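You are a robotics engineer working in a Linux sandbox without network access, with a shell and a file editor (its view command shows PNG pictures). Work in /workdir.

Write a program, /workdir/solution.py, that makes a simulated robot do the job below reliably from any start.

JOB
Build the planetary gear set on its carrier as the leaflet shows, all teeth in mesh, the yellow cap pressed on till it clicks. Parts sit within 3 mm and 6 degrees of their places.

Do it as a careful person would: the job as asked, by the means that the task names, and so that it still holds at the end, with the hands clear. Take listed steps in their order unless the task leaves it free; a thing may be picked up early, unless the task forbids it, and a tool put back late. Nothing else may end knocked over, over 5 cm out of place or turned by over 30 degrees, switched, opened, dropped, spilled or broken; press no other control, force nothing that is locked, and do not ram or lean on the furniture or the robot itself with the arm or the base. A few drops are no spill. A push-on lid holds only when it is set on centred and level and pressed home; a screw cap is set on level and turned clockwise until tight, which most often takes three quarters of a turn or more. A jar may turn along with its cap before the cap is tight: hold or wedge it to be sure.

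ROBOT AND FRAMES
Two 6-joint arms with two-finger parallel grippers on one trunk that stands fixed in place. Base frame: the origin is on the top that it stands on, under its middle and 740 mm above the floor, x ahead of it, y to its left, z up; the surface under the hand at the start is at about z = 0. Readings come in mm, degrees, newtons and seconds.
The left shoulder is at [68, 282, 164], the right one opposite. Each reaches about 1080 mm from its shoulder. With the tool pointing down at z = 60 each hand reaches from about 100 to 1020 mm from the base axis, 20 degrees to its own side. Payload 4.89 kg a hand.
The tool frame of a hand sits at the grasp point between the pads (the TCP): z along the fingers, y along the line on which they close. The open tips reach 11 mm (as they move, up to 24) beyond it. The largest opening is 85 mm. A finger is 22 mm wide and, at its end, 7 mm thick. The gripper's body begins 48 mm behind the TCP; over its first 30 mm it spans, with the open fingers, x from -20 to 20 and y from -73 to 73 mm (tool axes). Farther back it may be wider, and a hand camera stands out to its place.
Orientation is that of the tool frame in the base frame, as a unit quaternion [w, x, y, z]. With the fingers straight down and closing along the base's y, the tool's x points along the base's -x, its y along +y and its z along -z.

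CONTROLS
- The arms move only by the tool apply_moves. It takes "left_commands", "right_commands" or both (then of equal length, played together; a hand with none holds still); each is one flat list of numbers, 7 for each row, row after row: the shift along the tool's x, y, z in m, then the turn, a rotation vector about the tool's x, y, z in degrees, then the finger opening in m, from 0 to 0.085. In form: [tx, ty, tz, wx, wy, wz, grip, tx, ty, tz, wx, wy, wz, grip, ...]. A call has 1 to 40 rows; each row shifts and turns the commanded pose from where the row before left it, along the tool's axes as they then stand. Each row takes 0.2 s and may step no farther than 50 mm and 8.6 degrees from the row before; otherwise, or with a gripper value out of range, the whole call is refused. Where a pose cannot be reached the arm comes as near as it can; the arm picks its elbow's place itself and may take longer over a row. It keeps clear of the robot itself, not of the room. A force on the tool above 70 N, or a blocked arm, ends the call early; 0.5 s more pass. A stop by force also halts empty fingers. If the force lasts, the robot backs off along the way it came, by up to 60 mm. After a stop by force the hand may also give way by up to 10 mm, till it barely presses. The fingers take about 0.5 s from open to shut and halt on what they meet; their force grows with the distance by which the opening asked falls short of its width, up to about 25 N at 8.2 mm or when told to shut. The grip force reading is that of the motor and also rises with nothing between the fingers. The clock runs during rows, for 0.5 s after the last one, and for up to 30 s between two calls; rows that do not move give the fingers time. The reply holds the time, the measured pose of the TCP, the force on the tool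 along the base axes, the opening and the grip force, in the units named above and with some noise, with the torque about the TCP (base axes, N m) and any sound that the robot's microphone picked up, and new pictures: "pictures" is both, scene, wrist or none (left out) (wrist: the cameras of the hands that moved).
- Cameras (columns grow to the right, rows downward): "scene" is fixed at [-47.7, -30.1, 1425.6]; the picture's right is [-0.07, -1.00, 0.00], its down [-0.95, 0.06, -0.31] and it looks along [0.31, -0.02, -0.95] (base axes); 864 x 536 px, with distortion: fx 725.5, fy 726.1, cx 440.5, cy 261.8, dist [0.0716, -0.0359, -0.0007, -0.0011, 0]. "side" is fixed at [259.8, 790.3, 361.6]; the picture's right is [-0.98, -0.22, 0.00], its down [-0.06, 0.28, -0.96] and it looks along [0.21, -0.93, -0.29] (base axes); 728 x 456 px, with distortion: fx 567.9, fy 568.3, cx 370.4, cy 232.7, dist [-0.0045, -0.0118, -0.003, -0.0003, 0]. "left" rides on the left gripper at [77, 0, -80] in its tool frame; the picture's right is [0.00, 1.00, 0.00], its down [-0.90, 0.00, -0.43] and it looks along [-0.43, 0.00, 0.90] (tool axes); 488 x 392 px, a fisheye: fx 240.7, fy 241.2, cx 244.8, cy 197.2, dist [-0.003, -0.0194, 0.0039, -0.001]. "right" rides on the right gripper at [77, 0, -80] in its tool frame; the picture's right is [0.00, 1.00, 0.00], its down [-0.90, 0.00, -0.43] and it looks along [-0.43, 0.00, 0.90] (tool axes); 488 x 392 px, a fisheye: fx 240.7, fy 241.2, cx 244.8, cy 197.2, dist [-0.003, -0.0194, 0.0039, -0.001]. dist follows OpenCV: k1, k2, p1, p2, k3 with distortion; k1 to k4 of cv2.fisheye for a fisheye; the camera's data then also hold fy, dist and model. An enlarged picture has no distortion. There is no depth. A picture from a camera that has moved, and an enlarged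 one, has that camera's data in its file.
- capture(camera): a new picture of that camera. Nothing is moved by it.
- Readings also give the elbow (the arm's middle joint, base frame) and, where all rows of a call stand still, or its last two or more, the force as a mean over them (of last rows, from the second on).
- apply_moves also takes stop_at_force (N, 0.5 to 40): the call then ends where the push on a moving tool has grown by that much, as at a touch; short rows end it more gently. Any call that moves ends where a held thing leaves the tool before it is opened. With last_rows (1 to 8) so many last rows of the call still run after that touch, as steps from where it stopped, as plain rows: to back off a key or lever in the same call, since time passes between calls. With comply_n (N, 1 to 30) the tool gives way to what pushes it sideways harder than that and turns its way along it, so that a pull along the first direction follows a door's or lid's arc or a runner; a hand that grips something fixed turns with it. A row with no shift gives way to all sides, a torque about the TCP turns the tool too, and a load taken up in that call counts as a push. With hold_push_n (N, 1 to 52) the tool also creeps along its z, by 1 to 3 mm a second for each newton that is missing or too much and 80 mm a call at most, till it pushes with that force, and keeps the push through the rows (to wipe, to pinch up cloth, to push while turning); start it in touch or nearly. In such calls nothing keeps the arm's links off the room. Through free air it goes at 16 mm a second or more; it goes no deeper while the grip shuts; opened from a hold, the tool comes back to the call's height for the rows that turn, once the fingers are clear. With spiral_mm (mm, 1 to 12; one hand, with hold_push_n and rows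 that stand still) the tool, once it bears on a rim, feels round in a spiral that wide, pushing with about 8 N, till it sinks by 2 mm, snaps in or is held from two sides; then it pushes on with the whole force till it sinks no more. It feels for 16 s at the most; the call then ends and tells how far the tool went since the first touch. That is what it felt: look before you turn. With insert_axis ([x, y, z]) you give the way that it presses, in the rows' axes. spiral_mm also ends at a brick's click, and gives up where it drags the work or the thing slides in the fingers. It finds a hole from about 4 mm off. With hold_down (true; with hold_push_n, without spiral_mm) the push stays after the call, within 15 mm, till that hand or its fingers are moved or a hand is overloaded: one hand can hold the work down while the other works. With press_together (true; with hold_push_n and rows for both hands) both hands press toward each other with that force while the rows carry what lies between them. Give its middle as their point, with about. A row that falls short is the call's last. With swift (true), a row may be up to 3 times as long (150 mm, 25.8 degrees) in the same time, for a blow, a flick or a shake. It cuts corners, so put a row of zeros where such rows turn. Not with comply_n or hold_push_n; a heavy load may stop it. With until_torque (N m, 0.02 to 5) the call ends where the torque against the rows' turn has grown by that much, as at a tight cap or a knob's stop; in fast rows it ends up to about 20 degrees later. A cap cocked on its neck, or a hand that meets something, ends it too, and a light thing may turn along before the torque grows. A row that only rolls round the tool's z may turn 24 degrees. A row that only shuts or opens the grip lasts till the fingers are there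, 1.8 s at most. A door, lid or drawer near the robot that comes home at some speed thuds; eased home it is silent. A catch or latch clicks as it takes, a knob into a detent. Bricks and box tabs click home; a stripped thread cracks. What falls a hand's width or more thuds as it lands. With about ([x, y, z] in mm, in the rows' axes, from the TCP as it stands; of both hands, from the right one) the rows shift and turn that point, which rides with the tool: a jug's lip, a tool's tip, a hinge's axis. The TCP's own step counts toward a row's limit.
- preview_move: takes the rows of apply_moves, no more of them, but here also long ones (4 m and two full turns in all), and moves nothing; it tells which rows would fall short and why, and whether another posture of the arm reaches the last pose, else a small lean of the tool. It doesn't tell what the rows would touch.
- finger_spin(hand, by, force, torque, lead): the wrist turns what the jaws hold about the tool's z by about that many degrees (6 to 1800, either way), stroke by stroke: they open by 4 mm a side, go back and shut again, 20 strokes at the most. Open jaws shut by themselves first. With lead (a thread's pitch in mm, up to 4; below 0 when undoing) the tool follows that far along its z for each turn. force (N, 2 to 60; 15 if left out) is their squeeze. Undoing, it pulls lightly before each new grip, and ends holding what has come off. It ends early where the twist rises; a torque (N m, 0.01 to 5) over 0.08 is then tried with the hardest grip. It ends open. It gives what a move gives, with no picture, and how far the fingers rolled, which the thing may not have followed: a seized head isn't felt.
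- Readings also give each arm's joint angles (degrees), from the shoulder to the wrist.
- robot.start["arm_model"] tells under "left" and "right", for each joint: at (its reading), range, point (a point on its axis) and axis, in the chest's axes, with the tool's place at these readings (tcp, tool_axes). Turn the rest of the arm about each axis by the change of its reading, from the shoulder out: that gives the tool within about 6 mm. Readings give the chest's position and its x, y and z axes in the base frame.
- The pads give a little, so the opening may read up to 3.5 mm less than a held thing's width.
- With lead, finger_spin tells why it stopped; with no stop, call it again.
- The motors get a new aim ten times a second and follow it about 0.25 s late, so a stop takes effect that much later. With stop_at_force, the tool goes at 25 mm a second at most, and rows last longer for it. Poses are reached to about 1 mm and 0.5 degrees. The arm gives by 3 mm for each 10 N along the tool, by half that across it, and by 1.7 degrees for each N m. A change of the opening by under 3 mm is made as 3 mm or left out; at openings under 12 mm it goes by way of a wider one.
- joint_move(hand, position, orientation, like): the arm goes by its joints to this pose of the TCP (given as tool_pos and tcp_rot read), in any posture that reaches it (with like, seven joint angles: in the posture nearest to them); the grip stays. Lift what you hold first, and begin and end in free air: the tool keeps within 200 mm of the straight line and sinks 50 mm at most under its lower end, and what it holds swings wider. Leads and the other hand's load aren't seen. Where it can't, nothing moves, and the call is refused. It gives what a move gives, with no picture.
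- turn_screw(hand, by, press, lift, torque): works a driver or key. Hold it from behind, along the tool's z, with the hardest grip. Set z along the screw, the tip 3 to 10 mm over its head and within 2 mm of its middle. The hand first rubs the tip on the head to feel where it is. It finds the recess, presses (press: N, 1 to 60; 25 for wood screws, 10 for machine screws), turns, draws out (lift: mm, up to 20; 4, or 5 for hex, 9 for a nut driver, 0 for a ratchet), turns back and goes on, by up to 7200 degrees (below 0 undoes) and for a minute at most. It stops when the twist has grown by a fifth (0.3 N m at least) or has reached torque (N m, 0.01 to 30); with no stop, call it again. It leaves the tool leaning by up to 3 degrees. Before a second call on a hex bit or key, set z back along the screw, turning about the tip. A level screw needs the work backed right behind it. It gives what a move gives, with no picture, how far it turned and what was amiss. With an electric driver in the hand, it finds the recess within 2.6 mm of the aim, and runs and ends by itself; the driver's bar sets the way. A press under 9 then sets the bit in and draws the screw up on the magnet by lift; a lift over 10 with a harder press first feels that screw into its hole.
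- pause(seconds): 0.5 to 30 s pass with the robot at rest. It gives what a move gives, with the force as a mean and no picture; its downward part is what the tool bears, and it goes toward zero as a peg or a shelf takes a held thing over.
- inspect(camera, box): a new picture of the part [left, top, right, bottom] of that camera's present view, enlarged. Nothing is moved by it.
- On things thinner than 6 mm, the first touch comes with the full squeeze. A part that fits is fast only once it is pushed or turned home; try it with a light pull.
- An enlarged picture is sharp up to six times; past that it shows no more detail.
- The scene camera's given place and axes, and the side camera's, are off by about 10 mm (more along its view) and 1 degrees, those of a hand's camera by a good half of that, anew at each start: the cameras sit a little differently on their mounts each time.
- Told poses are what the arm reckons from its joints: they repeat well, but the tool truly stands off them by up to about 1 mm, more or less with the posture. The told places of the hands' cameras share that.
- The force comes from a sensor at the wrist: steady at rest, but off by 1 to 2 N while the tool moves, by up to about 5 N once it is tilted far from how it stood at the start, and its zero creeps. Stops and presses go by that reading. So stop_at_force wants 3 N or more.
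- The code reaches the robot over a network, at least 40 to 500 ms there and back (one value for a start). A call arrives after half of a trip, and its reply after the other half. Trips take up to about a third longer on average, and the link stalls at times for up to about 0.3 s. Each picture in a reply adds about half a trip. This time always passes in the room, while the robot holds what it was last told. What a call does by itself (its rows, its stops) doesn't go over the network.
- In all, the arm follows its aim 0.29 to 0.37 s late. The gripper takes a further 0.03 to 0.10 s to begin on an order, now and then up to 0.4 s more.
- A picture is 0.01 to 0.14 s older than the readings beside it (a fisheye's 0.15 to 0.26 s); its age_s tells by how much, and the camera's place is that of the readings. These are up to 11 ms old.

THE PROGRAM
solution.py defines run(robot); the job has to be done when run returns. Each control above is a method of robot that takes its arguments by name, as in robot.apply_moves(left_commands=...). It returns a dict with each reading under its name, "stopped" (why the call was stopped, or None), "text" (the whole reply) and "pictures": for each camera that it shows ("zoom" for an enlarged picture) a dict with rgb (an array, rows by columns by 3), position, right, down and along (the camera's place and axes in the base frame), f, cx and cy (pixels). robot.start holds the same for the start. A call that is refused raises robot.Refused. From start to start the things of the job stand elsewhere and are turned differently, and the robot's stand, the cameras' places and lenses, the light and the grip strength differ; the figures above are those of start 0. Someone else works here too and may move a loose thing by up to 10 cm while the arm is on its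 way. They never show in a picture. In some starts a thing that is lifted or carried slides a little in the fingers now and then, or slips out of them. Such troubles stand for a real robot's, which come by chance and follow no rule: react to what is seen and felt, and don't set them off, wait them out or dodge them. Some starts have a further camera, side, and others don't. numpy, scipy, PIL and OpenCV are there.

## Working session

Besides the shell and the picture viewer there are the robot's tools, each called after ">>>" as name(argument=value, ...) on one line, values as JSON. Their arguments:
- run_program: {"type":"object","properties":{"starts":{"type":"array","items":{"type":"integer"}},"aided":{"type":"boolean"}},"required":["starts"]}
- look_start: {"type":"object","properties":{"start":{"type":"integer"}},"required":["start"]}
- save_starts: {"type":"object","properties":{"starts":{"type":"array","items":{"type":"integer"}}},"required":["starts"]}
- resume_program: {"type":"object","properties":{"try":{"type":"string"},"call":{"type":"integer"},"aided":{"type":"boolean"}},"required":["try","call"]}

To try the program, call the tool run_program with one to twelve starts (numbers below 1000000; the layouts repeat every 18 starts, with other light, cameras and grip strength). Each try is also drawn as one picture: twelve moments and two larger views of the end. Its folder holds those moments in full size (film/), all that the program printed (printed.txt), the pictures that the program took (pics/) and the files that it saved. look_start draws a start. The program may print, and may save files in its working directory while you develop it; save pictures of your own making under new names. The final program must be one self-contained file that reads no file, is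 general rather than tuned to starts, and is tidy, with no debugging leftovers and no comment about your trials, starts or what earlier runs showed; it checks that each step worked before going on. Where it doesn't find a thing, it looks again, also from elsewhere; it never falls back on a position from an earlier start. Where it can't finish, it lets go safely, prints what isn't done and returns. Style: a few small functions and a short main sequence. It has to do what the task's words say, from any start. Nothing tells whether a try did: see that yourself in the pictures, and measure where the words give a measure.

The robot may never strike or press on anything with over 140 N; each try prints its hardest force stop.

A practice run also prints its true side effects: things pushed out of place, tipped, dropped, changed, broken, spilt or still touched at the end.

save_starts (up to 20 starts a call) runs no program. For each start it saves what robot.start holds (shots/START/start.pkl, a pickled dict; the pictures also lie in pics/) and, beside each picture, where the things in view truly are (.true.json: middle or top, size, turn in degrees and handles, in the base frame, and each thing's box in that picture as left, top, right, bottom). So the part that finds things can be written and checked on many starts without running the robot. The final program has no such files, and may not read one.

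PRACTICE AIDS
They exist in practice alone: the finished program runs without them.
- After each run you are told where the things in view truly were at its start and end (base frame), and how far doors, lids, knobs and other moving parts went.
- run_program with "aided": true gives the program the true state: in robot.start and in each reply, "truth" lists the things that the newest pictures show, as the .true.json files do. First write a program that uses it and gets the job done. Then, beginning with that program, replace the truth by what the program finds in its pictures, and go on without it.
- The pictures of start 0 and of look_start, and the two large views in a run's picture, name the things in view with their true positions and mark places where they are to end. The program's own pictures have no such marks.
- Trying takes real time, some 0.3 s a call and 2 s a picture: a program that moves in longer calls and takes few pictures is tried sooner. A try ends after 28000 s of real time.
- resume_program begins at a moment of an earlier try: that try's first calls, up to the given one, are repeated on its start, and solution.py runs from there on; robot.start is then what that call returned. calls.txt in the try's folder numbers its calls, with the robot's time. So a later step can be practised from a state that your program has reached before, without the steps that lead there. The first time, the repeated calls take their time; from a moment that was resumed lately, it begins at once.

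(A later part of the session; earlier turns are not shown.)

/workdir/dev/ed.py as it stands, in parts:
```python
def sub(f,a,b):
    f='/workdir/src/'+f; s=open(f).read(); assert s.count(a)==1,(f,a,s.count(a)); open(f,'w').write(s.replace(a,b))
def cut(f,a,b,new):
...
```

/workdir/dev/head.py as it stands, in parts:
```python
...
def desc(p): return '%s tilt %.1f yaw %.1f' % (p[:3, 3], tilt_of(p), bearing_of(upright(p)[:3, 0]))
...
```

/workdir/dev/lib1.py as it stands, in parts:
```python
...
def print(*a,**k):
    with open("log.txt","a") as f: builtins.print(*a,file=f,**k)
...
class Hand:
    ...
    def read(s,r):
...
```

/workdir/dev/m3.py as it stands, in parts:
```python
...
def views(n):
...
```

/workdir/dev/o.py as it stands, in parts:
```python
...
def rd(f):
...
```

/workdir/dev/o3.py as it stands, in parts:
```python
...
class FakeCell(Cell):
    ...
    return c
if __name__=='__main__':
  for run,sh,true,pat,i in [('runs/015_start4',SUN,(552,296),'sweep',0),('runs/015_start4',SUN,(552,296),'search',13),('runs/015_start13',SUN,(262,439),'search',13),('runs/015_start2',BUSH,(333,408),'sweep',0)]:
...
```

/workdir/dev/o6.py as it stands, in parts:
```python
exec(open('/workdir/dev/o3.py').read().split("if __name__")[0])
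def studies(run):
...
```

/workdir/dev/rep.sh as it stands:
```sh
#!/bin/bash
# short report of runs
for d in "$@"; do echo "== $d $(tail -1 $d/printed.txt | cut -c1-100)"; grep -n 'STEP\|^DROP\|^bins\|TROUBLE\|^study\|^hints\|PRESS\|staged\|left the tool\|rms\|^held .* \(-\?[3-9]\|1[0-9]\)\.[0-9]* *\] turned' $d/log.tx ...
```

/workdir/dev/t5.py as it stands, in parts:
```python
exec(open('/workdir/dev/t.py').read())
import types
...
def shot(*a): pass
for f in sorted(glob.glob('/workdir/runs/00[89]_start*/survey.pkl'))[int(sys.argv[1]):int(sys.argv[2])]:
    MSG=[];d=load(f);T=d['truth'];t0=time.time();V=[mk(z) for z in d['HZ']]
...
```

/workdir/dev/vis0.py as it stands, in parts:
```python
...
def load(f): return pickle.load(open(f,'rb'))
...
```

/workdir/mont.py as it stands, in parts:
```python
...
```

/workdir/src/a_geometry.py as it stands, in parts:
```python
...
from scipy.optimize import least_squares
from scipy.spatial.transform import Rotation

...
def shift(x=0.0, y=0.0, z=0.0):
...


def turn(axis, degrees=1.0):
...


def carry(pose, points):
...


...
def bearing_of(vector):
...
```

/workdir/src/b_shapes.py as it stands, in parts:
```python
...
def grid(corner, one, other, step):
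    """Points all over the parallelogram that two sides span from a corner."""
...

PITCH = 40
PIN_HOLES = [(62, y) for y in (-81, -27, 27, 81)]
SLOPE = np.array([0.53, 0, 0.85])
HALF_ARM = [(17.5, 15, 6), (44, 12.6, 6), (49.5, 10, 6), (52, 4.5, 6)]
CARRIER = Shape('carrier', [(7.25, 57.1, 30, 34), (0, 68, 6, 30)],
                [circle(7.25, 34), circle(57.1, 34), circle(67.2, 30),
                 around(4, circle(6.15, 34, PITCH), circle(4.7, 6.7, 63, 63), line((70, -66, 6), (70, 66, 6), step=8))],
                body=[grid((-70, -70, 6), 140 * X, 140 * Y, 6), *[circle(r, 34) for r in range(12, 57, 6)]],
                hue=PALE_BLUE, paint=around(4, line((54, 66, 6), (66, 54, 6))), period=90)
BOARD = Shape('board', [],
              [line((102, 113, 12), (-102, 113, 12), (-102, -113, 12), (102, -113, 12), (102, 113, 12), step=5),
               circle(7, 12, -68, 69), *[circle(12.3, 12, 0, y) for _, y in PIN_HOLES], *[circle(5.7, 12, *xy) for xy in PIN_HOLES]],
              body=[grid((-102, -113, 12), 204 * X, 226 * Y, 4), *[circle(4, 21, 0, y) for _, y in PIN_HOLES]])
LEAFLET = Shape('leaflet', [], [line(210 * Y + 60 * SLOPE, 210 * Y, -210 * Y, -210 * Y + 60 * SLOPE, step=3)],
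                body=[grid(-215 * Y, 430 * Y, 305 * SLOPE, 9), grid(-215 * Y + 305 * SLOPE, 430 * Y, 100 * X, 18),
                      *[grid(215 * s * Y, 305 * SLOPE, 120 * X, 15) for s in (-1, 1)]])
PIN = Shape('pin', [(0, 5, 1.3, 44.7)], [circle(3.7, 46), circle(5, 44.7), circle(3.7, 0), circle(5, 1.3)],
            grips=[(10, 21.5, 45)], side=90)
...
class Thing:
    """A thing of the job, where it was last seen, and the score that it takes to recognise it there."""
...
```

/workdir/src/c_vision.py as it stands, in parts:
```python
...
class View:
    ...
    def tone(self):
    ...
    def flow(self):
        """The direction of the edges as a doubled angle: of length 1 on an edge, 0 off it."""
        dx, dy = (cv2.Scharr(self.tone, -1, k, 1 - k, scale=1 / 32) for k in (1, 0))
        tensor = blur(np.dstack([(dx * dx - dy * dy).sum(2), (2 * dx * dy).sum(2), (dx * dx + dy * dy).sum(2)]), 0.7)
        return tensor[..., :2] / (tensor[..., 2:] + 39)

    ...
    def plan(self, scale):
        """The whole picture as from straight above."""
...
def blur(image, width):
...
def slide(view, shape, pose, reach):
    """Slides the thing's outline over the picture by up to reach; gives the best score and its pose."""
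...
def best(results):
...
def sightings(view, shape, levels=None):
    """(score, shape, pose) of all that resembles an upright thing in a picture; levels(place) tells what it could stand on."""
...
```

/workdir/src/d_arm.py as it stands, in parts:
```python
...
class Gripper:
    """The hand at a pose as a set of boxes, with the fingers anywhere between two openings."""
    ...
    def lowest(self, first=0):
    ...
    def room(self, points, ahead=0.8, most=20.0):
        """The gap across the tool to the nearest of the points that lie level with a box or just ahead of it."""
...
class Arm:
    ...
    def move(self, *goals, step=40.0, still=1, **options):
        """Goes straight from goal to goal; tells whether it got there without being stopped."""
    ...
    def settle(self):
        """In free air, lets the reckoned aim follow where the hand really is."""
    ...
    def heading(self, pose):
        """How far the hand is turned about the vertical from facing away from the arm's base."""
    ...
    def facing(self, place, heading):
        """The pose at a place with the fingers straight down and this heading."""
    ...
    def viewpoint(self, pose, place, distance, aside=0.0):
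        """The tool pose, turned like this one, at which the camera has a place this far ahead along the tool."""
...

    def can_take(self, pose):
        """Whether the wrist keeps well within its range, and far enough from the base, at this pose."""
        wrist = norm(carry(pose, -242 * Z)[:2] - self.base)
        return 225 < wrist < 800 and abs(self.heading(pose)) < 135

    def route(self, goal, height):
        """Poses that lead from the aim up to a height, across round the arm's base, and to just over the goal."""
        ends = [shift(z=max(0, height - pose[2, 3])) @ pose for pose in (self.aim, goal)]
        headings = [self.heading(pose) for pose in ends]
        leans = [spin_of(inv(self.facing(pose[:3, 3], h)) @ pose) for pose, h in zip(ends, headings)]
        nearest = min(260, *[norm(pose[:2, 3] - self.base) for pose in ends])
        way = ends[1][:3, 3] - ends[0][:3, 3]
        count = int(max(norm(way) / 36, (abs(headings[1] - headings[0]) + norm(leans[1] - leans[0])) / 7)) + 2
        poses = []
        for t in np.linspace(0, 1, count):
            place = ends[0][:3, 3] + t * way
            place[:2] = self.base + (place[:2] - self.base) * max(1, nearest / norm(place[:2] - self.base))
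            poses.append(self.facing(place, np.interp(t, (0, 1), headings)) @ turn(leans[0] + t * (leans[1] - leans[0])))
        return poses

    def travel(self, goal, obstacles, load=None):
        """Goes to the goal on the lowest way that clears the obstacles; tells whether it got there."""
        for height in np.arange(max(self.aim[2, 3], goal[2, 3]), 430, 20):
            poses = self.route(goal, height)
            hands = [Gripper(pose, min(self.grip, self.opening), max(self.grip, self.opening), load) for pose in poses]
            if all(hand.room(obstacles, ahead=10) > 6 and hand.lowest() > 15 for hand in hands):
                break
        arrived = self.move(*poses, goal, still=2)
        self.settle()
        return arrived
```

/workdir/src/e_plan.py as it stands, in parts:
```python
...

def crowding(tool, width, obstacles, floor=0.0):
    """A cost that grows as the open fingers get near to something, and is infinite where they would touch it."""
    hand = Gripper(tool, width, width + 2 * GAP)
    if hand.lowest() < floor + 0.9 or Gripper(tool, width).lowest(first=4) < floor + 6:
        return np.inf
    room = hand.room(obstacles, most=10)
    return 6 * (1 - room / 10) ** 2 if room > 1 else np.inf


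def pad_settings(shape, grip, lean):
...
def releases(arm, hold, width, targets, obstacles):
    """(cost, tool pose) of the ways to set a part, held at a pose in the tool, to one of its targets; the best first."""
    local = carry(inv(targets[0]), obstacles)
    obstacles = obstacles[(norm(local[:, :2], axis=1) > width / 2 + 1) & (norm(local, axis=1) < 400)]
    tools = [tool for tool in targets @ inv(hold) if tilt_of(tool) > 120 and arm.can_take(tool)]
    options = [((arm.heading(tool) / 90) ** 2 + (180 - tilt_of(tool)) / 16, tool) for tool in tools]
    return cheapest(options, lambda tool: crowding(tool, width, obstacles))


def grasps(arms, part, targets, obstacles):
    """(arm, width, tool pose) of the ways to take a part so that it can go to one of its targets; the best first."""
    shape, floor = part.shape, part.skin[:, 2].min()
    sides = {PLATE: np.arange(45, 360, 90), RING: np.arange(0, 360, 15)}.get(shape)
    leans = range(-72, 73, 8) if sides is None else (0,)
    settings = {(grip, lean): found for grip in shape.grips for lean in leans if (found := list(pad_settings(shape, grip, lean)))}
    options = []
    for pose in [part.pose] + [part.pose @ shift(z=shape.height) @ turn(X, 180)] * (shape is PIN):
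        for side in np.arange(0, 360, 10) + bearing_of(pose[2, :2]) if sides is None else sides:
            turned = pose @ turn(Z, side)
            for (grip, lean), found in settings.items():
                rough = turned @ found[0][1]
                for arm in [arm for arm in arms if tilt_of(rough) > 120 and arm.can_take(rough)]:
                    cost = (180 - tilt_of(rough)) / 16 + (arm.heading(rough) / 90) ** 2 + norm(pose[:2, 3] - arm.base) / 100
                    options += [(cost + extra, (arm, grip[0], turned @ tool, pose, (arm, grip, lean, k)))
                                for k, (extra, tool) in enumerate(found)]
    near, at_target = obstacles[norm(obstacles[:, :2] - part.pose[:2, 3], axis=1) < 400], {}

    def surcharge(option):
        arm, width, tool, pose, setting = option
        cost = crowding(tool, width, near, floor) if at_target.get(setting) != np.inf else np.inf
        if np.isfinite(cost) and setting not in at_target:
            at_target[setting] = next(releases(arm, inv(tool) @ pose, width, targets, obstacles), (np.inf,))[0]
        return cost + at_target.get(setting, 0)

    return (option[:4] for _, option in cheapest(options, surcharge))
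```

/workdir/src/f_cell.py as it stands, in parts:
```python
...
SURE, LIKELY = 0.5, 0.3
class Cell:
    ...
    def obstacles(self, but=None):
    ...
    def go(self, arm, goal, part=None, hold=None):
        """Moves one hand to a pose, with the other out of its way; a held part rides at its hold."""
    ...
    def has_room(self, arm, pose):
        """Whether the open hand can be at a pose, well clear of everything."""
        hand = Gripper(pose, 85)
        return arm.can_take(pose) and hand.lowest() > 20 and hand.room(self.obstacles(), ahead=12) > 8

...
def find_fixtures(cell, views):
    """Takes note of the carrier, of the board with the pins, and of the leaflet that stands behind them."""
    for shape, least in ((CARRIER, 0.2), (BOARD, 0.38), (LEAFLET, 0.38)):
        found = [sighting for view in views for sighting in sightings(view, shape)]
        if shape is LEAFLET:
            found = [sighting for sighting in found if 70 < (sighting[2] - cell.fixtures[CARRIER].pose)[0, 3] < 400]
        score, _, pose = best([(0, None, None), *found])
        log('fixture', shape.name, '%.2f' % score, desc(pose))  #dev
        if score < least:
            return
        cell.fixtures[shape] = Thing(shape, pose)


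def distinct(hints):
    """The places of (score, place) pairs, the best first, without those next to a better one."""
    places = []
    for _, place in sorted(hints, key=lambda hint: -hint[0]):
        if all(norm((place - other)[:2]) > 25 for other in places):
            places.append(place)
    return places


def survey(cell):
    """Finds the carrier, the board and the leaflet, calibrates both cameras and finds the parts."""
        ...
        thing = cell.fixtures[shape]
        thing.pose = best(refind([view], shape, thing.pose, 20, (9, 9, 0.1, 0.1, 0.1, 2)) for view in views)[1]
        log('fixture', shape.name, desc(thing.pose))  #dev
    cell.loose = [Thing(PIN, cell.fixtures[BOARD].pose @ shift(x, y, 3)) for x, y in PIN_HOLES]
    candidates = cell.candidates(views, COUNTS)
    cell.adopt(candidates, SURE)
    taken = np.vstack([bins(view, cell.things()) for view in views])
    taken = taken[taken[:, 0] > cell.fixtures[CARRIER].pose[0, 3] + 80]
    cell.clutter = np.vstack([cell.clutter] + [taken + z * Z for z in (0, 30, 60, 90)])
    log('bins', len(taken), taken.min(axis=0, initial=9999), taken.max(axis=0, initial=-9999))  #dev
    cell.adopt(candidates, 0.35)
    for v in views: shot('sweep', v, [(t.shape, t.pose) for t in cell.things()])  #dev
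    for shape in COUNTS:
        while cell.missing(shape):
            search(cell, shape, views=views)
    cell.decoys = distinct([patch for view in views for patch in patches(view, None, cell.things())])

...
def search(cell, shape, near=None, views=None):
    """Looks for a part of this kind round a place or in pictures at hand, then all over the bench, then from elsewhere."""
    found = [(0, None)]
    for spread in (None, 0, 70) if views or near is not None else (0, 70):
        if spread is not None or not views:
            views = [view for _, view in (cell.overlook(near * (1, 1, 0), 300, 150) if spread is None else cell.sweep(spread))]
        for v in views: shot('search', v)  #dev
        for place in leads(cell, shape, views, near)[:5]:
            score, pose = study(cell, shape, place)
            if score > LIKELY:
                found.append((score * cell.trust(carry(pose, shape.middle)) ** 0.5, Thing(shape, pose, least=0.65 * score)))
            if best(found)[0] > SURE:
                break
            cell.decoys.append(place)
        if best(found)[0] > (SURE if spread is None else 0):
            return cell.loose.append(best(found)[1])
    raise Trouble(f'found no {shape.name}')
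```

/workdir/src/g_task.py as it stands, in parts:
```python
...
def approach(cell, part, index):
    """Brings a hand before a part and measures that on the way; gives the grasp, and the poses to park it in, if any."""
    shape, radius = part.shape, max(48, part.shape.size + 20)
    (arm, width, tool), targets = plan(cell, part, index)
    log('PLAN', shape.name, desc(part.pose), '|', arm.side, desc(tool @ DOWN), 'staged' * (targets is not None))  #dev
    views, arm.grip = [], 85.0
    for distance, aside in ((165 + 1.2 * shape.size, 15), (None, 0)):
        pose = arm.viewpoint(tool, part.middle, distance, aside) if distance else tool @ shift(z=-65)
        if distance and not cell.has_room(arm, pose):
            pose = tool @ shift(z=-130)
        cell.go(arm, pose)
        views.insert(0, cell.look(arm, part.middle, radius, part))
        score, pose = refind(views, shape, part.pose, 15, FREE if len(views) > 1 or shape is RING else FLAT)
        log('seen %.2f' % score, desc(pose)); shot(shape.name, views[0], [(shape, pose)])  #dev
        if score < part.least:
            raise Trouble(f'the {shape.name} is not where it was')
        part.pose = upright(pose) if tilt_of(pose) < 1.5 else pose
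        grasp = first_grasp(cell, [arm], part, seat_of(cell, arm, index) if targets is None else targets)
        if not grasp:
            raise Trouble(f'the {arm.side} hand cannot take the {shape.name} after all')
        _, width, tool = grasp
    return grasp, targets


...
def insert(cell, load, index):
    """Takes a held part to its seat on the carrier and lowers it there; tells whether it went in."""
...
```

```bash
cd /workdir && cat > /tmp/e3.py <<'EOF'
exec(open('/workdir/dev/ed.py').read())
sub('a_geometry.py',"from scipy.spatial.transform","from scipy.spatial.distance import cdist\nfrom scipy.spatial.transform")
f='c_vision.py'
sub(f,'''of length 1 on an edge, 0 off it."""
        dx, dy = (cv2.Scharr(self.tone, -1,''','''of length 1 on an edge, 0 off it. Colour counts more than shade."""
        vivid = self.tone + 4 * blur(self.tone - self.tone.mean(axis=2, keepdims=True), 1)
        dx, dy = (cv2.Scharr(vivid, -1,''')
sub(f,"(tensor[..., 2:] + 39)","(tensor[..., 2:] + 22)")
f='d_arm.py'
cut(f,'    def can_take(','    def route(','''    def can_take(self, pose):
        """Whether the wrist keeps well within its range, and far enough from the base, at this pose."""
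        return 225 < norm(carry(pose, -242 * Z)[:2] - self.base) < 800 and abs(self.heading(pose)) < 135

    def wrist_room(self, pose, obstacles):
        """The gap between the three wrist joints and the bench or the obstacles, with the tool at a pose."""
        last, side = carry(pose, -242 * Z), np.sign(self.base[1])
        pan = bearing_of(last[:2] - self.base) + side * np.degrees(np.arcsin(min(1, 134 / norm(last[:2] - self.base))))
        across = turn(Z, pan)[:3, 1]
        middle = last + 100 * np.cross(across, pose[:3, 2]) / norm(np.cross(across, pose[:3, 2]))
        joints = np.array([last, middle, middle + 127 * side * across])
        return min(joints[:, 2].min() - 15, cdist(joints, obstacles).min()) - 65

''')
cut(f,'    def travel(','','''    def clear_route(self, goal, obstacles, load):
        """The lowest route to the goal that clears the obstacles, or None."""
        for height in max(self.aim[2, 3], goal[2, 3]) + np.arange(0, 400, 20):
            poses = self.route(goal, min(height, 420))
            hands = [Gripper(pose, min(self.grip, self.opening), max(self.grip, self.opening), load) for pose in poses]
            if all(hand.lowest() > 15 and hand.room(obstacles, ahead=10) > 6 and self.wrist_room(hand.pose, obstacles) > 0 for hand in hands):
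                return poses

    def travel(self, goal, obstacles, load=None):
        """Goes to the goal, if need be by way of the arm's place of rest; tells whether it got there."""
        poses = self.clear_route(goal, obstacles, load)
        if poses is None and self.move(*self.route(self.rest, self.rest[2, 3])):
            poses = self.clear_route(goal, obstacles, load)
        arrived = poses is not None and self.move(*poses, goal, still=2)
        self.settle()
        return arrived


''')
f='e_plan.py'
sub(f,"def crowding(tool, width, obstacles, floor=0.0):","def crowding(arm, tool, width, obstacles, floor=0.0):")
sub(f,"""    room = hand.room(obstacles, most=10)
    return 6 * (1 - room / 10) ** 2 if room > 1 else np.inf""","""    room = hand.room(obstacles, most=10)
    if room < 1 or any(arm.wrist_room(tool @ shift(z=-back), obstacles) < 10 for back in (0, 70)):
        return np.inf
    return 6 * (1 - room / 10) ** 2""")
sub(f,"as the open fingers get near to something, and is infinite where they would touch it.","as the open fingers get near to something, and is infinite where they or the wrist would touch it.")
sub(f,"(norm(local, axis=1) < 400)]","(norm(local, axis=1) < 500)]")
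sub(f,"crowding(tool, width, obstacles))","crowding(arm, tool, width, obstacles))")
sub(f,"crowding(tool, width, near, floor)","crowding(arm, tool, width, near, floor)")
sub(f,"part.pose[:2, 3], axis=1) < 400]","part.pose[:2, 3], axis=1) < 500]")
f='f_cell.py'
sub(f,"""        hand = Gripper(pose, 85)
        return arm.can_take(pose) and hand.lowest() > 20 and hand.room(self.obstacles(), ahead=12) > 8""","""        hand, obstacles = Gripper(pose, 85), self.obstacles()
        return arm.can_take(pose) and hand.lowest() > 20 and hand.room(obstacles, ahead=12) > 8 and arm.wrist_room(pose, obstacles) > 10""")
cut(f,"    for shape, least in ((CARRIER","def distinct(","""    flats = [view.plan(0.4) for view in views]
    for shape in (CARRIER, BOARD, LEAFLET):
        found = [(score, pose) for view in views for score, _, pose in sightings(view, shape) if score > 0.22]
        if shape is LEAFLET:
            found = [(score, pose @ shift(y=y)) for score, pose in found for y in range(-240, 241, 20)
                     if 70 < (pose - cell.fixtures[CARRIER].pose)[0, 3] < 400]
        score, pose = best([(0, None)] + [(sum(max(0.1, slide(flat, shape, pose, 15)[0]) - 0.1 for flat in flats), pose) for _, pose in found])
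        log('fixture', shape.name, '%.2f' % score, desc(pose), len(found))  #dev
        if score < 0.3:
            return
        cell.fixtures[shape] = Thing(shape, pose)


""")
sub(f,"        if best(found)[0] > (SURE if spread is None else 0):","        if best(found)[0] > (0.35 if spread is None else 0):")
sub(f,"            if score > LIKELY:\n                found.append","            if score > 0.25:\n                found.append")
f='b_shapes.py'
cut(f,"                body=[grid(-215 * Y, 430","PIN = Shape","""                body=[grid(-220 * Y, 440 * Y, 305 * SLOPE, 9), *[grid(220 * s * Y, 305 * SLOPE, 30 * X, 12) for s in (-1, 1)],
                      *[grid(220 * s * Y, 190 * X, 5 * Z, 12) for s in (-1, 1)]])
""")
sub(f,"PITCH = 40\n","PITCH = 40\nWALL = grid((195, -900, 0), 1800 * Y, 700 * Z, 30)  # behind the foot of the leaflet\n")
f='f_cell.py'
sub(f,"cell.clutter = np.vstack([cell.clutter] + [taken + z * Z for z in (0, 30, 60, 90)])","cell.clutter = np.vstack([WALL + cell.fixtures[LEAFLET].pose[0, 3] * X] + [taken + z * Z for z in (0, 30, 60, 90)])")
f='g_task.py'
cut(f,"    for distance, aside in ((165","        views.insert(0","""    for far in (True, False):
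        poses = [arm.viewpoint(pose, part.middle, 165 + 1.2 * shape.size, 15) for pose in (tool, arm.facing(part.middle, 0))]
        poses.insert(1, tool @ shift(z=-130))
        cell.go(arm, next((pose for pose in poses if far and cell.has_room(arm, pose)), tool @ shift(z=-65)))
""")
EOF
python3 /tmp/e3.py; ./mk.sh; cat > /tmp/t.py <<'EOF'
exec(open('/workdir/dev/t.py').read()); mk0=mk
exec(open('/workdir/dev/o3.py').read().split("if __name__")[0])
def log(*a): MSG.append(' '.join(str(x) for x in a))
sets=[(f[-14:-11],lambda f=f:[mk0(z) for z in load(f)['HZ']]) for f in sorted(glob.glob('/workdir/runs/00[89]_start*/survey.pkl'))]
sets+=[(r[5:],lambda r=r:[rd(f)[0] for f in sorted(glob.glob(r+'/p*_sweep.pkl'))]) for r in sorted(glob.glob('runs/01[56]_*'))]
for n,g in sets[int(sys.argv[1])::2]:
    MSG=[];c=FakeCell();V=g();t=time.time();find_fixtures(c,V)
    print(n,'%.0fs'%(time.time()-t),' | '.join(re.sub(r'\s+',' ',re.sub(r'fixture|tilt 0.0','',m)) for m in MSG),flush=True)
EOF
(timeout 560 python3 /tmp/t.py 0 >/tmp/a.txt 2>&1 & timeout 560 python3 /tmp/t.py 1 > /tmp/b.txt 2>&1; wait); sort /tmp/a.txt /tmp/b.txt
```

```text
015_start0 24s  carrier 1.30 [ 383.41 -100.16 -0. ] yaw 0.0 5 |  board 1.30 [364.54 162.46 -0. ] yaw 1.2 8 |  leaflet 1.07 [607.7 -97.69 0. ] yaw -3.7 250
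015_start13 23s  carrier 2.05 [385.86 -1.32 -0. ] yaw 0.0 4 |  board 1.21 [365.8 264.59 -0. ] yaw 0.0 3 |  leaflet 1.09 [607.07 58.06 0. ] yaw -1.2 250
015_start19 24s  carrier 1.85 [386.08 48.21 0. ] yaw 0.0 6 |  board 1.10 [365.19 312.7 -0. ] yaw 0.0 3 |  leaflet 1.33 [595.33 46.65 -0. ] yaw 0.0 275
015_start2 24s  carrier 2.13 [385.6 -0.01 0. ] yaw 0.0 4 |  board 0.97 [366.95 265.01 0. ] yaw 1.2 4 |  leaflet 0.94 [604.38 142.57 0. ] yaw 3.7 250
015_start4 23s  carrier 2.33 [384.82 0.44 -0. ] yaw 0.0 4 |  board 1.14 [366.17 265.02 -0. ] yaw 0.0 3 |  leaflet 1.11 [610.26 45.41 -0. ] yaw -1.2 225
015_start9 25s  carrier 1.31 [386.13 100.59 0. ] yaw 0.0 5 |  board 1.09 [365.46 366.21 0. ] yaw 0.0 4 |  leaflet 0.83 [601.27 216.96 0. ] yaw 2.5 300
016_start15 24s  carrier 2.16 [384.64 -1.7 0. ] yaw 0.0 4 |  board 1.18 [365.84 266.43 0. ] yaw 1.2 4 |  leaflet 0.99 [597.17 -48.02 0. ] yaw 0.0 250
016_start16 25s  carrier 2.21 [384.15 -0.68 -0. ] yaw 0.0 4 |  board 1.28 [368.25 265.33 -0. ] yaw 0.0 4 |  leaflet 0.85 [608.48 148.81 0. ] yaw 6.2 275
016_start2 23s  carrier 2.12 [385.23 1.42 0. ] yaw 0.0 4 |  board 1.03 [365.9 265.28 -0. ] yaw 0.0 4 |  leaflet 0.87 [605.02 141.04 0. ] yaw 5.0 225
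016_start4 22s  carrier 2.30 [384.45 1.46 -0. ] yaw 0.0 4 |  board 1.13 [364.47 264.46 -0. ] yaw 0.0 3 |  leaflet 1.10 [611.39 44.87 -0. ] yaw -1.2 225
108 22s  carrier 0.90 [388.61 -90.7 0. ] yaw 0.0 6 |  board 1.27 [369.78 164.81 0. ] yaw 0.0 5 |  leaflet 1.14 [605.22 -65.98 0. ] yaw -3.7 250
109 21s  carrier 1.08 [387.45 48.91 -0. ] yaw 0.0 4 |  board 1.09 [364.09 313.18 -0. ] yaw 1.2 4 |  leaflet 1.28 [593.76 67.83 0. ] yaw -2.5 225
110 22s  carrier 1.24 [392.22 7.6 -0. ] yaw 0.0 4 |  board 1.08 [371.41 276.08 0. ] yaw 0.0 4 |  leaflet 1.34 [606.18 142.52 0. ] yaw 2.5 225
111 24s  carrier 0.71 [381.03 95.13 0. ] yaw 0.0 4 |  board 1.03 [360.54 360.63 -0. ] yaw 0.0 4 |  leaflet 1.08 [606.98 209.13 0. ] yaw -2.5 275
112 22s  carrier 1.13 [390.28 -9.46 0. ] yaw 0.0 4 |  board 1.09 [365.77 262.94 -0. ] yaw -1.2 2 |  leaflet 0.98 [614.32 29.05 0. ] yaw -1.2 225
113 22s  carrier 1.23 [380.81 -2.24 0. ] yaw 0.0 3 |  board 1.12 [356.5 261.36 0. ] yaw 0.0 2 |  leaflet 1.10 [585.64 -17.83 0. ] yaw -6.2 200
114 21s  carrier 1.21 [394.59 -1.76 -0. ] yaw 0.0 4 |  board 1.11 [375.82 266.01 0. ] yaw 0.0 3 |  leaflet 0.93 [614.11 -14.51 0. ] yaw -2.5 225
115 21s  carrier 1.33 [327.88 -60.14 0. ] yaw 0.0 3 |  board 1.39 [309.28 207.11 0. ] yaw -1.2 4 |  leaflet 1.23 [524.07 -67.39 0. ] yaw 2.5 250
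117 21s  carrier 0.75 [369.92 104.06 0. ] yaw 0.0 3 |  board 0.97 [349.15 370.32 -0. ] yaw 0.0 2 |  leaflet 1.19 [595.39 212.85 -0. ] yaw 2.5 250
119 22s  carrier 1.50 [334.04 -0.07 -0. ] yaw 0.0 4 |  board 1.39 [309.53 268.89 -0. ] yaw 0.0 5 |  leaflet 1.24 [569.34 27.55 0. ] yaw 0.0 300
121 21s  carrier 1.25 [382.2 -4.03 0. ] yaw 0.0 3 |  board 1.21 [357.69 265.4 0. ] yaw 1.2 2 |  leaflet 1.30 [603.77 52.34 0. ] yaw 0.0 275
123 21s  carrier 1.23 [377.92 2.71 0. ] yaw 0.0 3 |  board 1.04 [368.87 258.68 -0. ] yaw -1.2 4 |  leaflet 1.08 [608.21 -50.26 0. ] yaw 2.5 275
124 21s  carrier 1.05 [383.61 -2.29 0. ] yaw 0.0 4 |  board 1.15 [363.52 256.74 0. ] yaw 1.2 2 |  leaflet 1.31 [599.71 128.84 0. ] yaw 2.5 250
```

>>> run_program(starts=[2,4,15], aided=true)

```text
start 2: the program ran to its end; ended at 338 s after 129 calls; force stops 0; side effects: none; picture: runs/017_start2/film.png
truly, at the start (base frame, mm): planet pin middle [427.0, 346.0, 26.0], turned -90.0 degrees; flanged bush middle [463.0, 235.0, 24.0], turned -77.0 degrees; planet gear middle [207.0, -117.0, 11.0], turned 66.0 degrees; planet pin middle [427.0, 292.0, 26.0], turned -90.0 degrees; flanged bush middle [333.0, 408.0, 9.0], turned 4.0 degrees; planet gear middle [302.0, -232.0, 11.0], turned -160.0 degrees; planet pin middle [427.0, 238.0, 26.0], turned -90.0 degrees; flanged bush middle [505.0, 390.0, 12.0], turned 94.0 degrees; planet gear middle [506.0, -9.0, 11.0], turned 150.0 degrees; planet pin middle [427.0, 184.0, 26.0], turned -90.0 degrees; flanged bush middle [239.0, -18.0, 12.0], turned 132.0 degrees; planet gear middle [614.0, -241.0, 11.0], turned -158.0 degrees; ring gear middle [302.0, -434.0, 9.0], turned 174.0 degrees; sun gear middle [449.0, 402.0, 36.0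], turned -35.0 degrees; carrier plate middle [470.0, -190.0, 13.0], turned -90.0 degrees; ball bearing middle [524.0, 90.0, 5.0], turned -164.0 degrees
truly, at the end (base frame, mm): planet pin middle [427.0, 346.0, 26.0], turned -90.0 degrees; flanged bush middle [463.0, 235.0, 24.0], turned -77.0 degrees; planet gear middle [207.0, -117.0, 11.0], turned 66.0 degrees; planet pin middle [427.0, 292.0, 26.0], turned -90.0 degrees; flanged bush middle [333.0, 408.0, 9.0], turned 4.0 degrees; planet gear middle [302.0, -232.0, 11.0], turned -160.0 degrees; planet pin middle [427.0, 238.0, 26.0], turned -90.0 degrees; flanged bush middle [505.0, 390.0, 12.0], turned 94.0 degrees; planet gear middle [506.0, -9.0, 11.0], turned 150.0 degrees; planet pin middle [427.0, 184.0, 26.0], turned -90.0 degrees; flanged bush middle [239.0, -18.0, 12.0], turned 132.0 degrees; planet gear middle [614.0, -241.0, 11.0], turned -158.0 degrees; ring gear middle [302.0, -434.0, 9.0], turned 174.0 degrees; sun gear middle [449.0, 402.0, 36.0], turned -35.0 degrees; carrier plate middle [470.0, -190.0, 13.0], turned -90.0 degrees; ball bearing middle [524.0, 90.0, 5.0], turned -164.0 degrees
Not done: found no bush. Still to be fitted: pin, pin, pin, pin, bush, bush, bush, bush, ring gear, planet gear, planet gear, planet gear, planet gear, sun gear, carrier plate, bearing, cap.

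start 4: the program ran to its end; ended at 1353 s after 793 calls; force stops 0; side effects: none; picture: runs/017_start4/film.png
truly, at the start (base frame, mm): planet pin middle [427.0, 346.0, 26.0], turned -90.0 degrees; flanged bush middle [300.0, 268.0, 24.0], turned 119.0 degrees; planet gear middle [253.0, -37.0, 11.0], turned -105.0 degrees; planet pin middle [427.0, 292.0, 26.0], turned -90.0 degrees; flanged bush middle [396.0, 137.0, 12.0], turned -99.0 degrees; planet gear middle [276.0, -155.0, 11.0], turned 134.0 degrees; planet pin middle [427.0, 238.0, 26.0], turned -90.0 degrees; flanged bush middle [250.0, 297.0, 12.0], turned 52.0 degrees; planet gear middle [147.0, 34.0, 11.0], turned -50.0 degrees; planet pin middle [427.0, 184.0, 26.0], turned -90.0 degrees; flanged bush middle [494.0, 49.0, 12.0], turned 143.0 degrees; planet gear middle [140.0, -216.0, 11.0], turned 162.0 degrees; ring gear middle [231.0, -369.0, 9.0], turned 104.0 degrees; sun gear middle [552.0, 296.0, 18.0], turned 108.0 degrees; carrier plate middle [470.0, -190.0, 13.0], turned -90.0 degrees; ball bearing middle [549.0, -14.0, 5.0], turned -86.0 degrees
truly, at the end (base frame, mm): planet pin middle [385.0, -40.0, 46.0], turned -136.0 degrees; flanged bush middle [345.0, 0.0, 46.0], turned 96.0 degrees; planet gear middle [424.0, 1.0, 48.0], turned -130.0 degrees; planet pin middle [345.0, 0.0, 46.0], turned -125.0 degrees; flanged bush middle [385.0, 41.0, 46.0], turned -98.0 degrees; planet gear middle [385.0, 40.0, 48.0], turned 140.0 degrees; planet pin middle [385.0, 40.0, 46.0], turned -104.0 degrees; flanged bush middle [385.0, -40.0, 46.0], turned 22.0 degrees; planet gear middle [345.0, 0.0, 48.0], turned -61.0 degrees; planet pin middle [425.0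, 0.0, 46.0], turned -102.0 degrees; flanged bush middle [425.0, 1.0, 46.0], turned 115.0 degrees; planet gear middle [384.0, -40.0, 48.0], turned 140.0 degrees; ring gear middle [384.0, 0.0, 39.0], turned 118.0 degrees; sun gear middle [552.0, 296.0, 18.0], turned 108.0 degrees; carrier plate middle [470.0, -190.0, 13.0], turned -90.0 degrees; ball bearing middle [549.0, -14.0, 5.0], turned -86.0 degrees
Not done: found no sun gear. Still to be fitted: sun gear, carrier plate, bearing, cap.

start 15: the program ran to its end; ended at 1293 s after 709 calls; force stops 0; side effects: none; picture: runs/017_start15/film.png
truly, at the start (base frame, mm): planet pin middle [427.0, 346.0, 26.0], turned -90.0 degrees; flanged bush middle [489.0, 371.0, 9.0], turned -87.0 degrees; planet gear middle [319.0, -264.0, 11.0], turned -59.0 degrees; planet pin middle [427.0, 292.0, 26.0], turned -90.0 degrees; flanged bush middle [358.0, 258.0, 24.0], turned -90.0 degrees; planet gear middle [195.0, 77.0, 11.0], turned 109.0 degrees; planet pin middle [427.0, 238.0, 26.0], turned -90.0 degrees; flanged bush middle [250.0, 182.0, 12.0], turned 134.0 degrees; planet gear middle [288.0, -130.0, 11.0], turned -92.0 degrees; planet pin middle [427.0, 184.0, 26.0], turned -90.0 degrees; flanged bush middle [337.0, 128.0, 12.0], turned 19.0 degrees; planet gear middle [365.0, -135.0, 11.0], turned 0.0 degrees; ring gear middle [259.0, -413.0, 9.0], turned 154.0 degrees; sun gear middle [269.0, 94.0, 36.0], turned 81.0 degrees; carrier plate middle [470.0, -190.0, 13.0], turned -90.0 degrees; ball bearing middle [533.0, 70.0, 5.0], turned 45.0 degrees
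truly, at the end (base frame, mm): planet pin middle [385.0, -40.0, 46.0], turned -137.0 degrees; flanged bush middle [385.0, -40.0, 46.0], turned -38.0 degrees; planet gear middle [385.0, -40.0, 48.0], turned -39.0 degrees; planet pin middle [345.0, 0.0, 46.0], turned -148.0 degrees; flanged bush middle [344.0, 0.0, 46.0], turned -139.0 degrees; planet gear middle [384.0, 40.0, 48.0], turned 115.0 degrees; planet pin middle [385.0, 40.0, 46.0], turned -124.0 degrees; flanged bush middle [384.0, 40.0, 46.0], turned 136.0 degrees; planet gear middle [344.0, 0.0, 48.0], turned -131.0 degrees; planet pin middle [425.0, 0.0, 46.0], turned -101.0 degrees; flanged bush middle [425.0, 0.0, 46.0], turned 43.0 degrees; planet gear middle [425.0, 0.0, 48.0], turned 5.0 degrees; ring gear middle [385.0, 0.0, 39.0], turned -174.0 degrees; sun gear middle [385.0, 0.0, 60.0], turned 76.0 degrees; carrier plate middle [385.0, -1.0, 62.0], turned -90.0 degrees; ball bearing middle [385.0, 0.0, 70.0], turned 30.0 degrees
Not done: could not fit the cap. Still to be fitted: cap.
```

```bash
cd /workdir && sed -i "s/\\\\|^bins/\\\\|leant\\\\|blocked/; s/\\\\|rms//" dev/rep.sh; N=16 dev/rep.sh runs/017_*
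```

```text
== runs/017_start15 Not done: could not fit the cap. Still to be fitted: cap.
  s7 274:TROUBLE the bush is not where it was [492.51 371.32 12.25]
  s7 277:hints [('0.44', ([487., 370., 12.])), ('0.36', ([492., 370., 12.])), ('0.20', ([366., 239., 12.])), ('0.15', ([367., 292., 12.]))]
  s7 280:study bush [486.66 370.07 12. ] 0.78 [476.46 370.38 10.53] tilt 98.3 yaw -0.1
  s8 342: r t554 [ 312.5 -356.6 127.3] open 0.0 15.8 stopped in row 4 (right hand): the held thing left the tool; the commanded pose is now the measured one 
  s8 343:TROUBLE a hand was held up on its way [ 265.62 -398.72 97.73]
  s8 347:TROUBLE the ring gear is not in its place [ 265.64 -398.76 106.23]
  s8 350:hints [('0.86', ([ 267., -409., 8.])), ('0.85', ([ 267., -409., 8.])), ('0.82', ([ 267., -410., 9.])), ('0.82', ([ 267., -410., 9.]))]
  s8 353:study ring gear [ 267.25 -409.28 8.5 ] 0.74 [ 267.66 -408.96 -1.27] tilt 0.8 yaw -152.5
  s8 371: r t592 [ 303.6 -335.3 126.9] open 0.0 17.5 stopped in row 4 (right hand): the held thing left the tool; the commanded pose is now the measured one 
  s8 372:TROUBLE a hand was held up on its way [ 275.2 -391.58 97.27]
  s8 376:TROUBLE the ring gear is not in its place [ 275.2 -391.59 105.77]
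  s8 379:hints [('0.85', ([ 279., -394., 8.])), ('0.85', ([ 279., -394., 8.])), ('0.83', ([ 279., -395., 9.])), ('0.82', ([ 279., -393., 9.]))]
  s8 382:study ring gear [ 279.35 -394.1 8.5 ] 0.73 [ 279.34 -394.56 -0.81] tilt 0.3 yaw 2.4
  s8 400:held 0.31 moved [-0.13 1.49 12.54] turned [-10.28 0.08 -0.37]
  s8 402: r t634 [335.2 42.2 147.8] open 0.0 17.7 stopped in row 4 (right hand): the held thing left the tool; the commanded pose is now the measured one 
  s8 403:TROUBLE a hand was held up on its way [382.96 -0.1 111.57]
== runs/017_start2 Not done: found no bush. Still to be fitted: pin, pin, pin, pin, bush, bush, bush, bush, ring gear, 
  s 74:hints [('0.62', ([333., 407., 12.])), ('0.62', ([335., 407., 12.])), ('0.28', ([335., 415., 12.]))]
  s 77:study bush [333.44 407.32 12. ] 0.00 
  s 97:hints [('0.44', ([333., 408., 12.])), ('0.43', ([335., 407., 12.])), ('0.19', ([335., 414., 12.]))]
  s 101:study bush [333.37 408.07 12. ] 0.00 
  s 121:hints [('0.30', ([333., 408., 12.])), ('0.22', ([ 783., -384., 12.])), ('0.20', ([341., 411., 12.])), ('0.18', ([157., 306., 12.])), ('0.15', ([ 764., -501., 12.]
  s 125:study bush [332.91 408.41 12. ] 0.00 
  s 131:study bush [157.17 306.46 12. ] 0.00 
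== runs/017_start4 Not done: found no sun gear. Still to be fitted: sun gear, carrier plate, bearing, cap.
  s 74:hints [('0.57', ([ 381., -388., 12.])), ('0.48', ([526., 305., 12.])), ('0.46', ([529., 286., 12.])), ('0.44', ([ 387., -393., 12.])), ('0.43', ([ 388., -305., 12.
  s 78:study sun gear [ 380.9 -388.42 12. ] 0.08 [ 366.76 -386.28 5.25] tilt 52.8 yaw -56.8
  s 84:study sun gear [526.21 305.26 12. ] 0.40 [517.18 294.15 29.26] tilt 109.1 yaw 16.5
  s 90:study sun gear [ 387.82 -305.49 12. ] 0.09 [ 383.6 -296.25 28.16] tilt 7.8 yaw 2.3
  s 95:study sun gear [ 457.8 -354.32 12. ] 0.14 [ 465.29 -324.54 12.63] tilt 72.5 yaw -94.6
  s 101:study sun gear [ 81.98 195.25 12. ] 0.01 [101.11 208.51 111.04] tilt 155.6 yaw 125.3
  s8 405:held 0.26 moved [-0.42 -1.01 10.46] turned [-1.19 -0.22 -2.21]
  s13 608:TROUBLE found no way to take the sun gear [550.59 297.2 17.64]
  s13 612:hints [('0.33', ([536., 298., 12.])), ('0.13', ([595., 131., 12.])), ('0.13', ([593., 91., 12.])), ('0.13', ([479., 248., 12.])), ('0.09', ([598., 160., 12.]))]
  s13 615:study sun gear [535.85 297.55 12. ] 0.13 [517.77 295.74 32.9 ] tilt 110.2 yaw 4.2
  s13 620:study sun gear [595.35 130.56 12. ] 0.00 
  s13 625:study sun gear [593.43 91.21 12. ] 0.00 
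  s13 630:study sun gear [479.23 247.65 12. ] 0.03 [435.65 240.34 76.28] tilt 113.8 yaw 57.6
  s13 635:study sun gear [598.23 160.31 12. ] 0.00 
  s13 655:hints [('0.39', ([ 378., -388., 12.])), ('0.39', ([442., 12., 35.])), ('0.35', ([526., 304., 12.])), ('0.34', ([528., 289., 12.])), ('0.32', ([404., -8., 84.]))
  s13 658:study sun gear [ 377.62 -388.34 12. ] 0.07 [ 377.26 -377.01 59.12] tilt 11.5 yaw 154.5
```

```bash
cd /workdir && N=80 dev/rep.sh runs/017_start15 | tail -n +18 | grep -v "hints\|held up\|not in its" | cut -c1-140 | head -50; N=60 dev/rep.sh runs/017_start4 | tail -n +18 | grep -v hints | cut -c1-130; cd runs/017_start2; python3 ../../mont.py ../../v/a.png 4 450 $(ls p*study.jpg | head -2) $(ls ../017_start4/p*study.jpg | sed -n '11,12p')
```

```text
  s8 429:held 0.34 moved [-0.69 1.49 15.8 ] turned [-8.49 0.58 -0.16]
  s8 431: r t671 [338.2 44.9 154.4] open 0.0 16.9 stopped in row 4 (right hand): the held thing left the tool; the commanded pose is now the
  s8 458:held 0.35 moved [-1.02 1.15 16.82] turned [-8.07 -0.08 -0.16]
  s8 460: r t706 [338.6 43.5 154.9] open 0.0 16.8 stopped in row 3 (right hand): the held thing left the tool; the commanded pose is now the
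  s16 730:TROUBLE the cap is not where it was [366.69 396.59 8.5 ]
  s16 736:study cap [366.31 396.25 8.5 ] 0.98 [366.58 396.63 15.71] tilt 179.3 yaw -84.8
  s16 739:PLAN cap [366.58 396.63 15.71] tilt 179.3 yaw -84.8 | left [359.03 411. 27.4 ] tilt 32.6 yaw -62.5 staged
  s16 768:PLAN cap [230. 49.74 10.1 ] tilt 90.0 yaw -160.0 | left [230. 70.61 30.75] tilt 18.0 yaw -90.0 staged
  s16 772:TROUBLE the cap is not where it was [230. 58.24 10.1 ]
  s16 778:study cap [227.43 57.9 8.5 ] 0.84 [228.66 65.77 9.65] tilt 89.1 yaw -90.3
  s16 785:TROUBLE the cap is not where it was [228.7 57.28 9.79]
  s16 791:study cap [227.91 57.87 8.5 ] 0.84 [228.73 66.07 9.99] tilt 88.7 yaw -90.5
  s16 798:TROUBLE the cap is not where it was [228.71 57.57 10.18]
  s16 804:study cap [228.21 58.3 8.5 ] 0.84 [228.75 65.95 9.7 ] tilt 88.5 yaw -90.5
  s16 811:TROUBLE the cap is not where it was [228.76 57.46 9.91]
  s16 817:study cap [228.29 57.77 8.5 ] 0.84 [228.63 65.86 9.76] tilt 88.8 yaw -90.4
  s16 824:TROUBLE the cap is not where it was [228.65 57.36 9.93]
  s16 830:study cap [227.63 57.74 8.5 ] 0.84 [228.72 65.86 9.56] tilt 89.0 yaw -90.7
  s16 837:TROUBLE the cap is not where it was [228.7 57.36 9.71]
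  s16 843:study cap [228.24 57.62 8.5 ] 0.83 [228.79 66.28 10.7 ] tilt 88.6 yaw -90.5
  s16 850:TROUBLE the cap is not where it was [228.8 57.78 10.91]
  s16 856:study cap [227.64 57.96 8.5 ] 0.84 [228.55 65.91 9.57] tilt 88.7 yaw -90.6
  s16 863:TROUBLE the cap is not where it was [228.55 57.41 9.77]
  s16 869:study cap [227.21 57.9 8.5 ] 0.84 [228.79 66.21 10.1 ] tilt 88.5 yaw -90.6
  s13 664:study sun gear [441.66 11.57 35.5 ] 0.00 
  s13 669:study sun gear [525.93 304.45 12. ] 0.38 [517.13 294.31 29.13] tilt 109.1 yaw 16.8
  s13 675:study sun gear [404.4 -8.39 83.5 ] 0.00 
  s13 681:study sun gear [565.75 694.91 12. ] 0.00 
  s13 685:TROUBLE found no way to take the sun gear [550.53 297.31 17.49]
  s13 691:study sun gear [550.53 297.31 12. ] 0.43 [517.3 293.87 29.14] tilt 109.2 yaw 16.5
  s13 696:study sun gear [595.7 132.39 12. ] 0.00 
  s13 701:study sun gear [594.74 94. 12. ] 0.00 
  s13 706:study sun gear [478.6 247.57 12. ] 0.04 [456.15 286.95 22.04] tilt 7.0 yaw -150.5
  s13 711:study sun gear [453.64 365.64 12. ] 0.11 [449.76 389.94 38.63] tilt 91.8 yaw -92.7
  s13 734:study sun gear [ 388.95 -305.56 12. ] 0.09 [ 384.3 -296.46 29.72] tilt 6.9 yaw 2.2
  s13 739:study sun gear [ 457.74 -354.15 12. ] 0.13 [ 467.19 -324.98 12.83] tilt 71.9 yaw -98.0
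  s13 744:study sun gear [349.64 -18.38 94.5 ] 0.00 
  s13 750:study sun gear [399.64 138.49 12. ] 0.11 [395.65 91.62 50.31] tilt 123.3 yaw 80.9
  s13 756:study sun gear [360.19 -53.54 95.5 ] 0.00 
  s13 760:TROUBLE found no way to take the sun gear [550.68 297.1 17.5 ]
  s13 767:study sun gear [597.77 166.27 12. ] 0.00 
  s13 772:study sun gear [478.76 249.77 12. ] 0.03 [469.55 282.08 47.68] tilt 91.2 yaw 0.4
  s13 777:study sun gear [595.85 134.6 12. ] 0.00 
  s13 782:study sun gear [452.85 364.94 12. ] 0.10 [449.55 390.41 37.29] tilt 94.4 yaw -88.7
  s13 806:study sun gear [357.82 12.09 35.5 ] 0.00 
  s13 812:study sun gear [400.25 -31.67 35.5 ] 0.00 
  s13 818:study sun gear [322.41 -13.61 94.5 ] 0.00 
  s13 823:study sun gear [ 81.82 197.1 12. ] 0.01 [ 65.6 244.39 72.27] tilt 59.7 yaw -40.2
  s13 828:study sun gear [442.02 12.09 35.5 ] 0.00 
  s13 852:study sun gear [180.42 695.08 12. ] 0.00 
  s13 857:study sun gear [529.89 280.47 12. ] 0.10 [515.59 309.14 48.55] tilt 120.5 yaw -29.9
  s13 865:study sun gear [199.85 231.75 12. ] 0.08 [200.83 185.03 45.23] tilt 59.7 yaw 49.1
  s13 871:study sun gear [ 65.08 -30.27 12. ] 0.06 [ 70.94 -58.52 69.46] tilt 95.3 yaw 88.5
```

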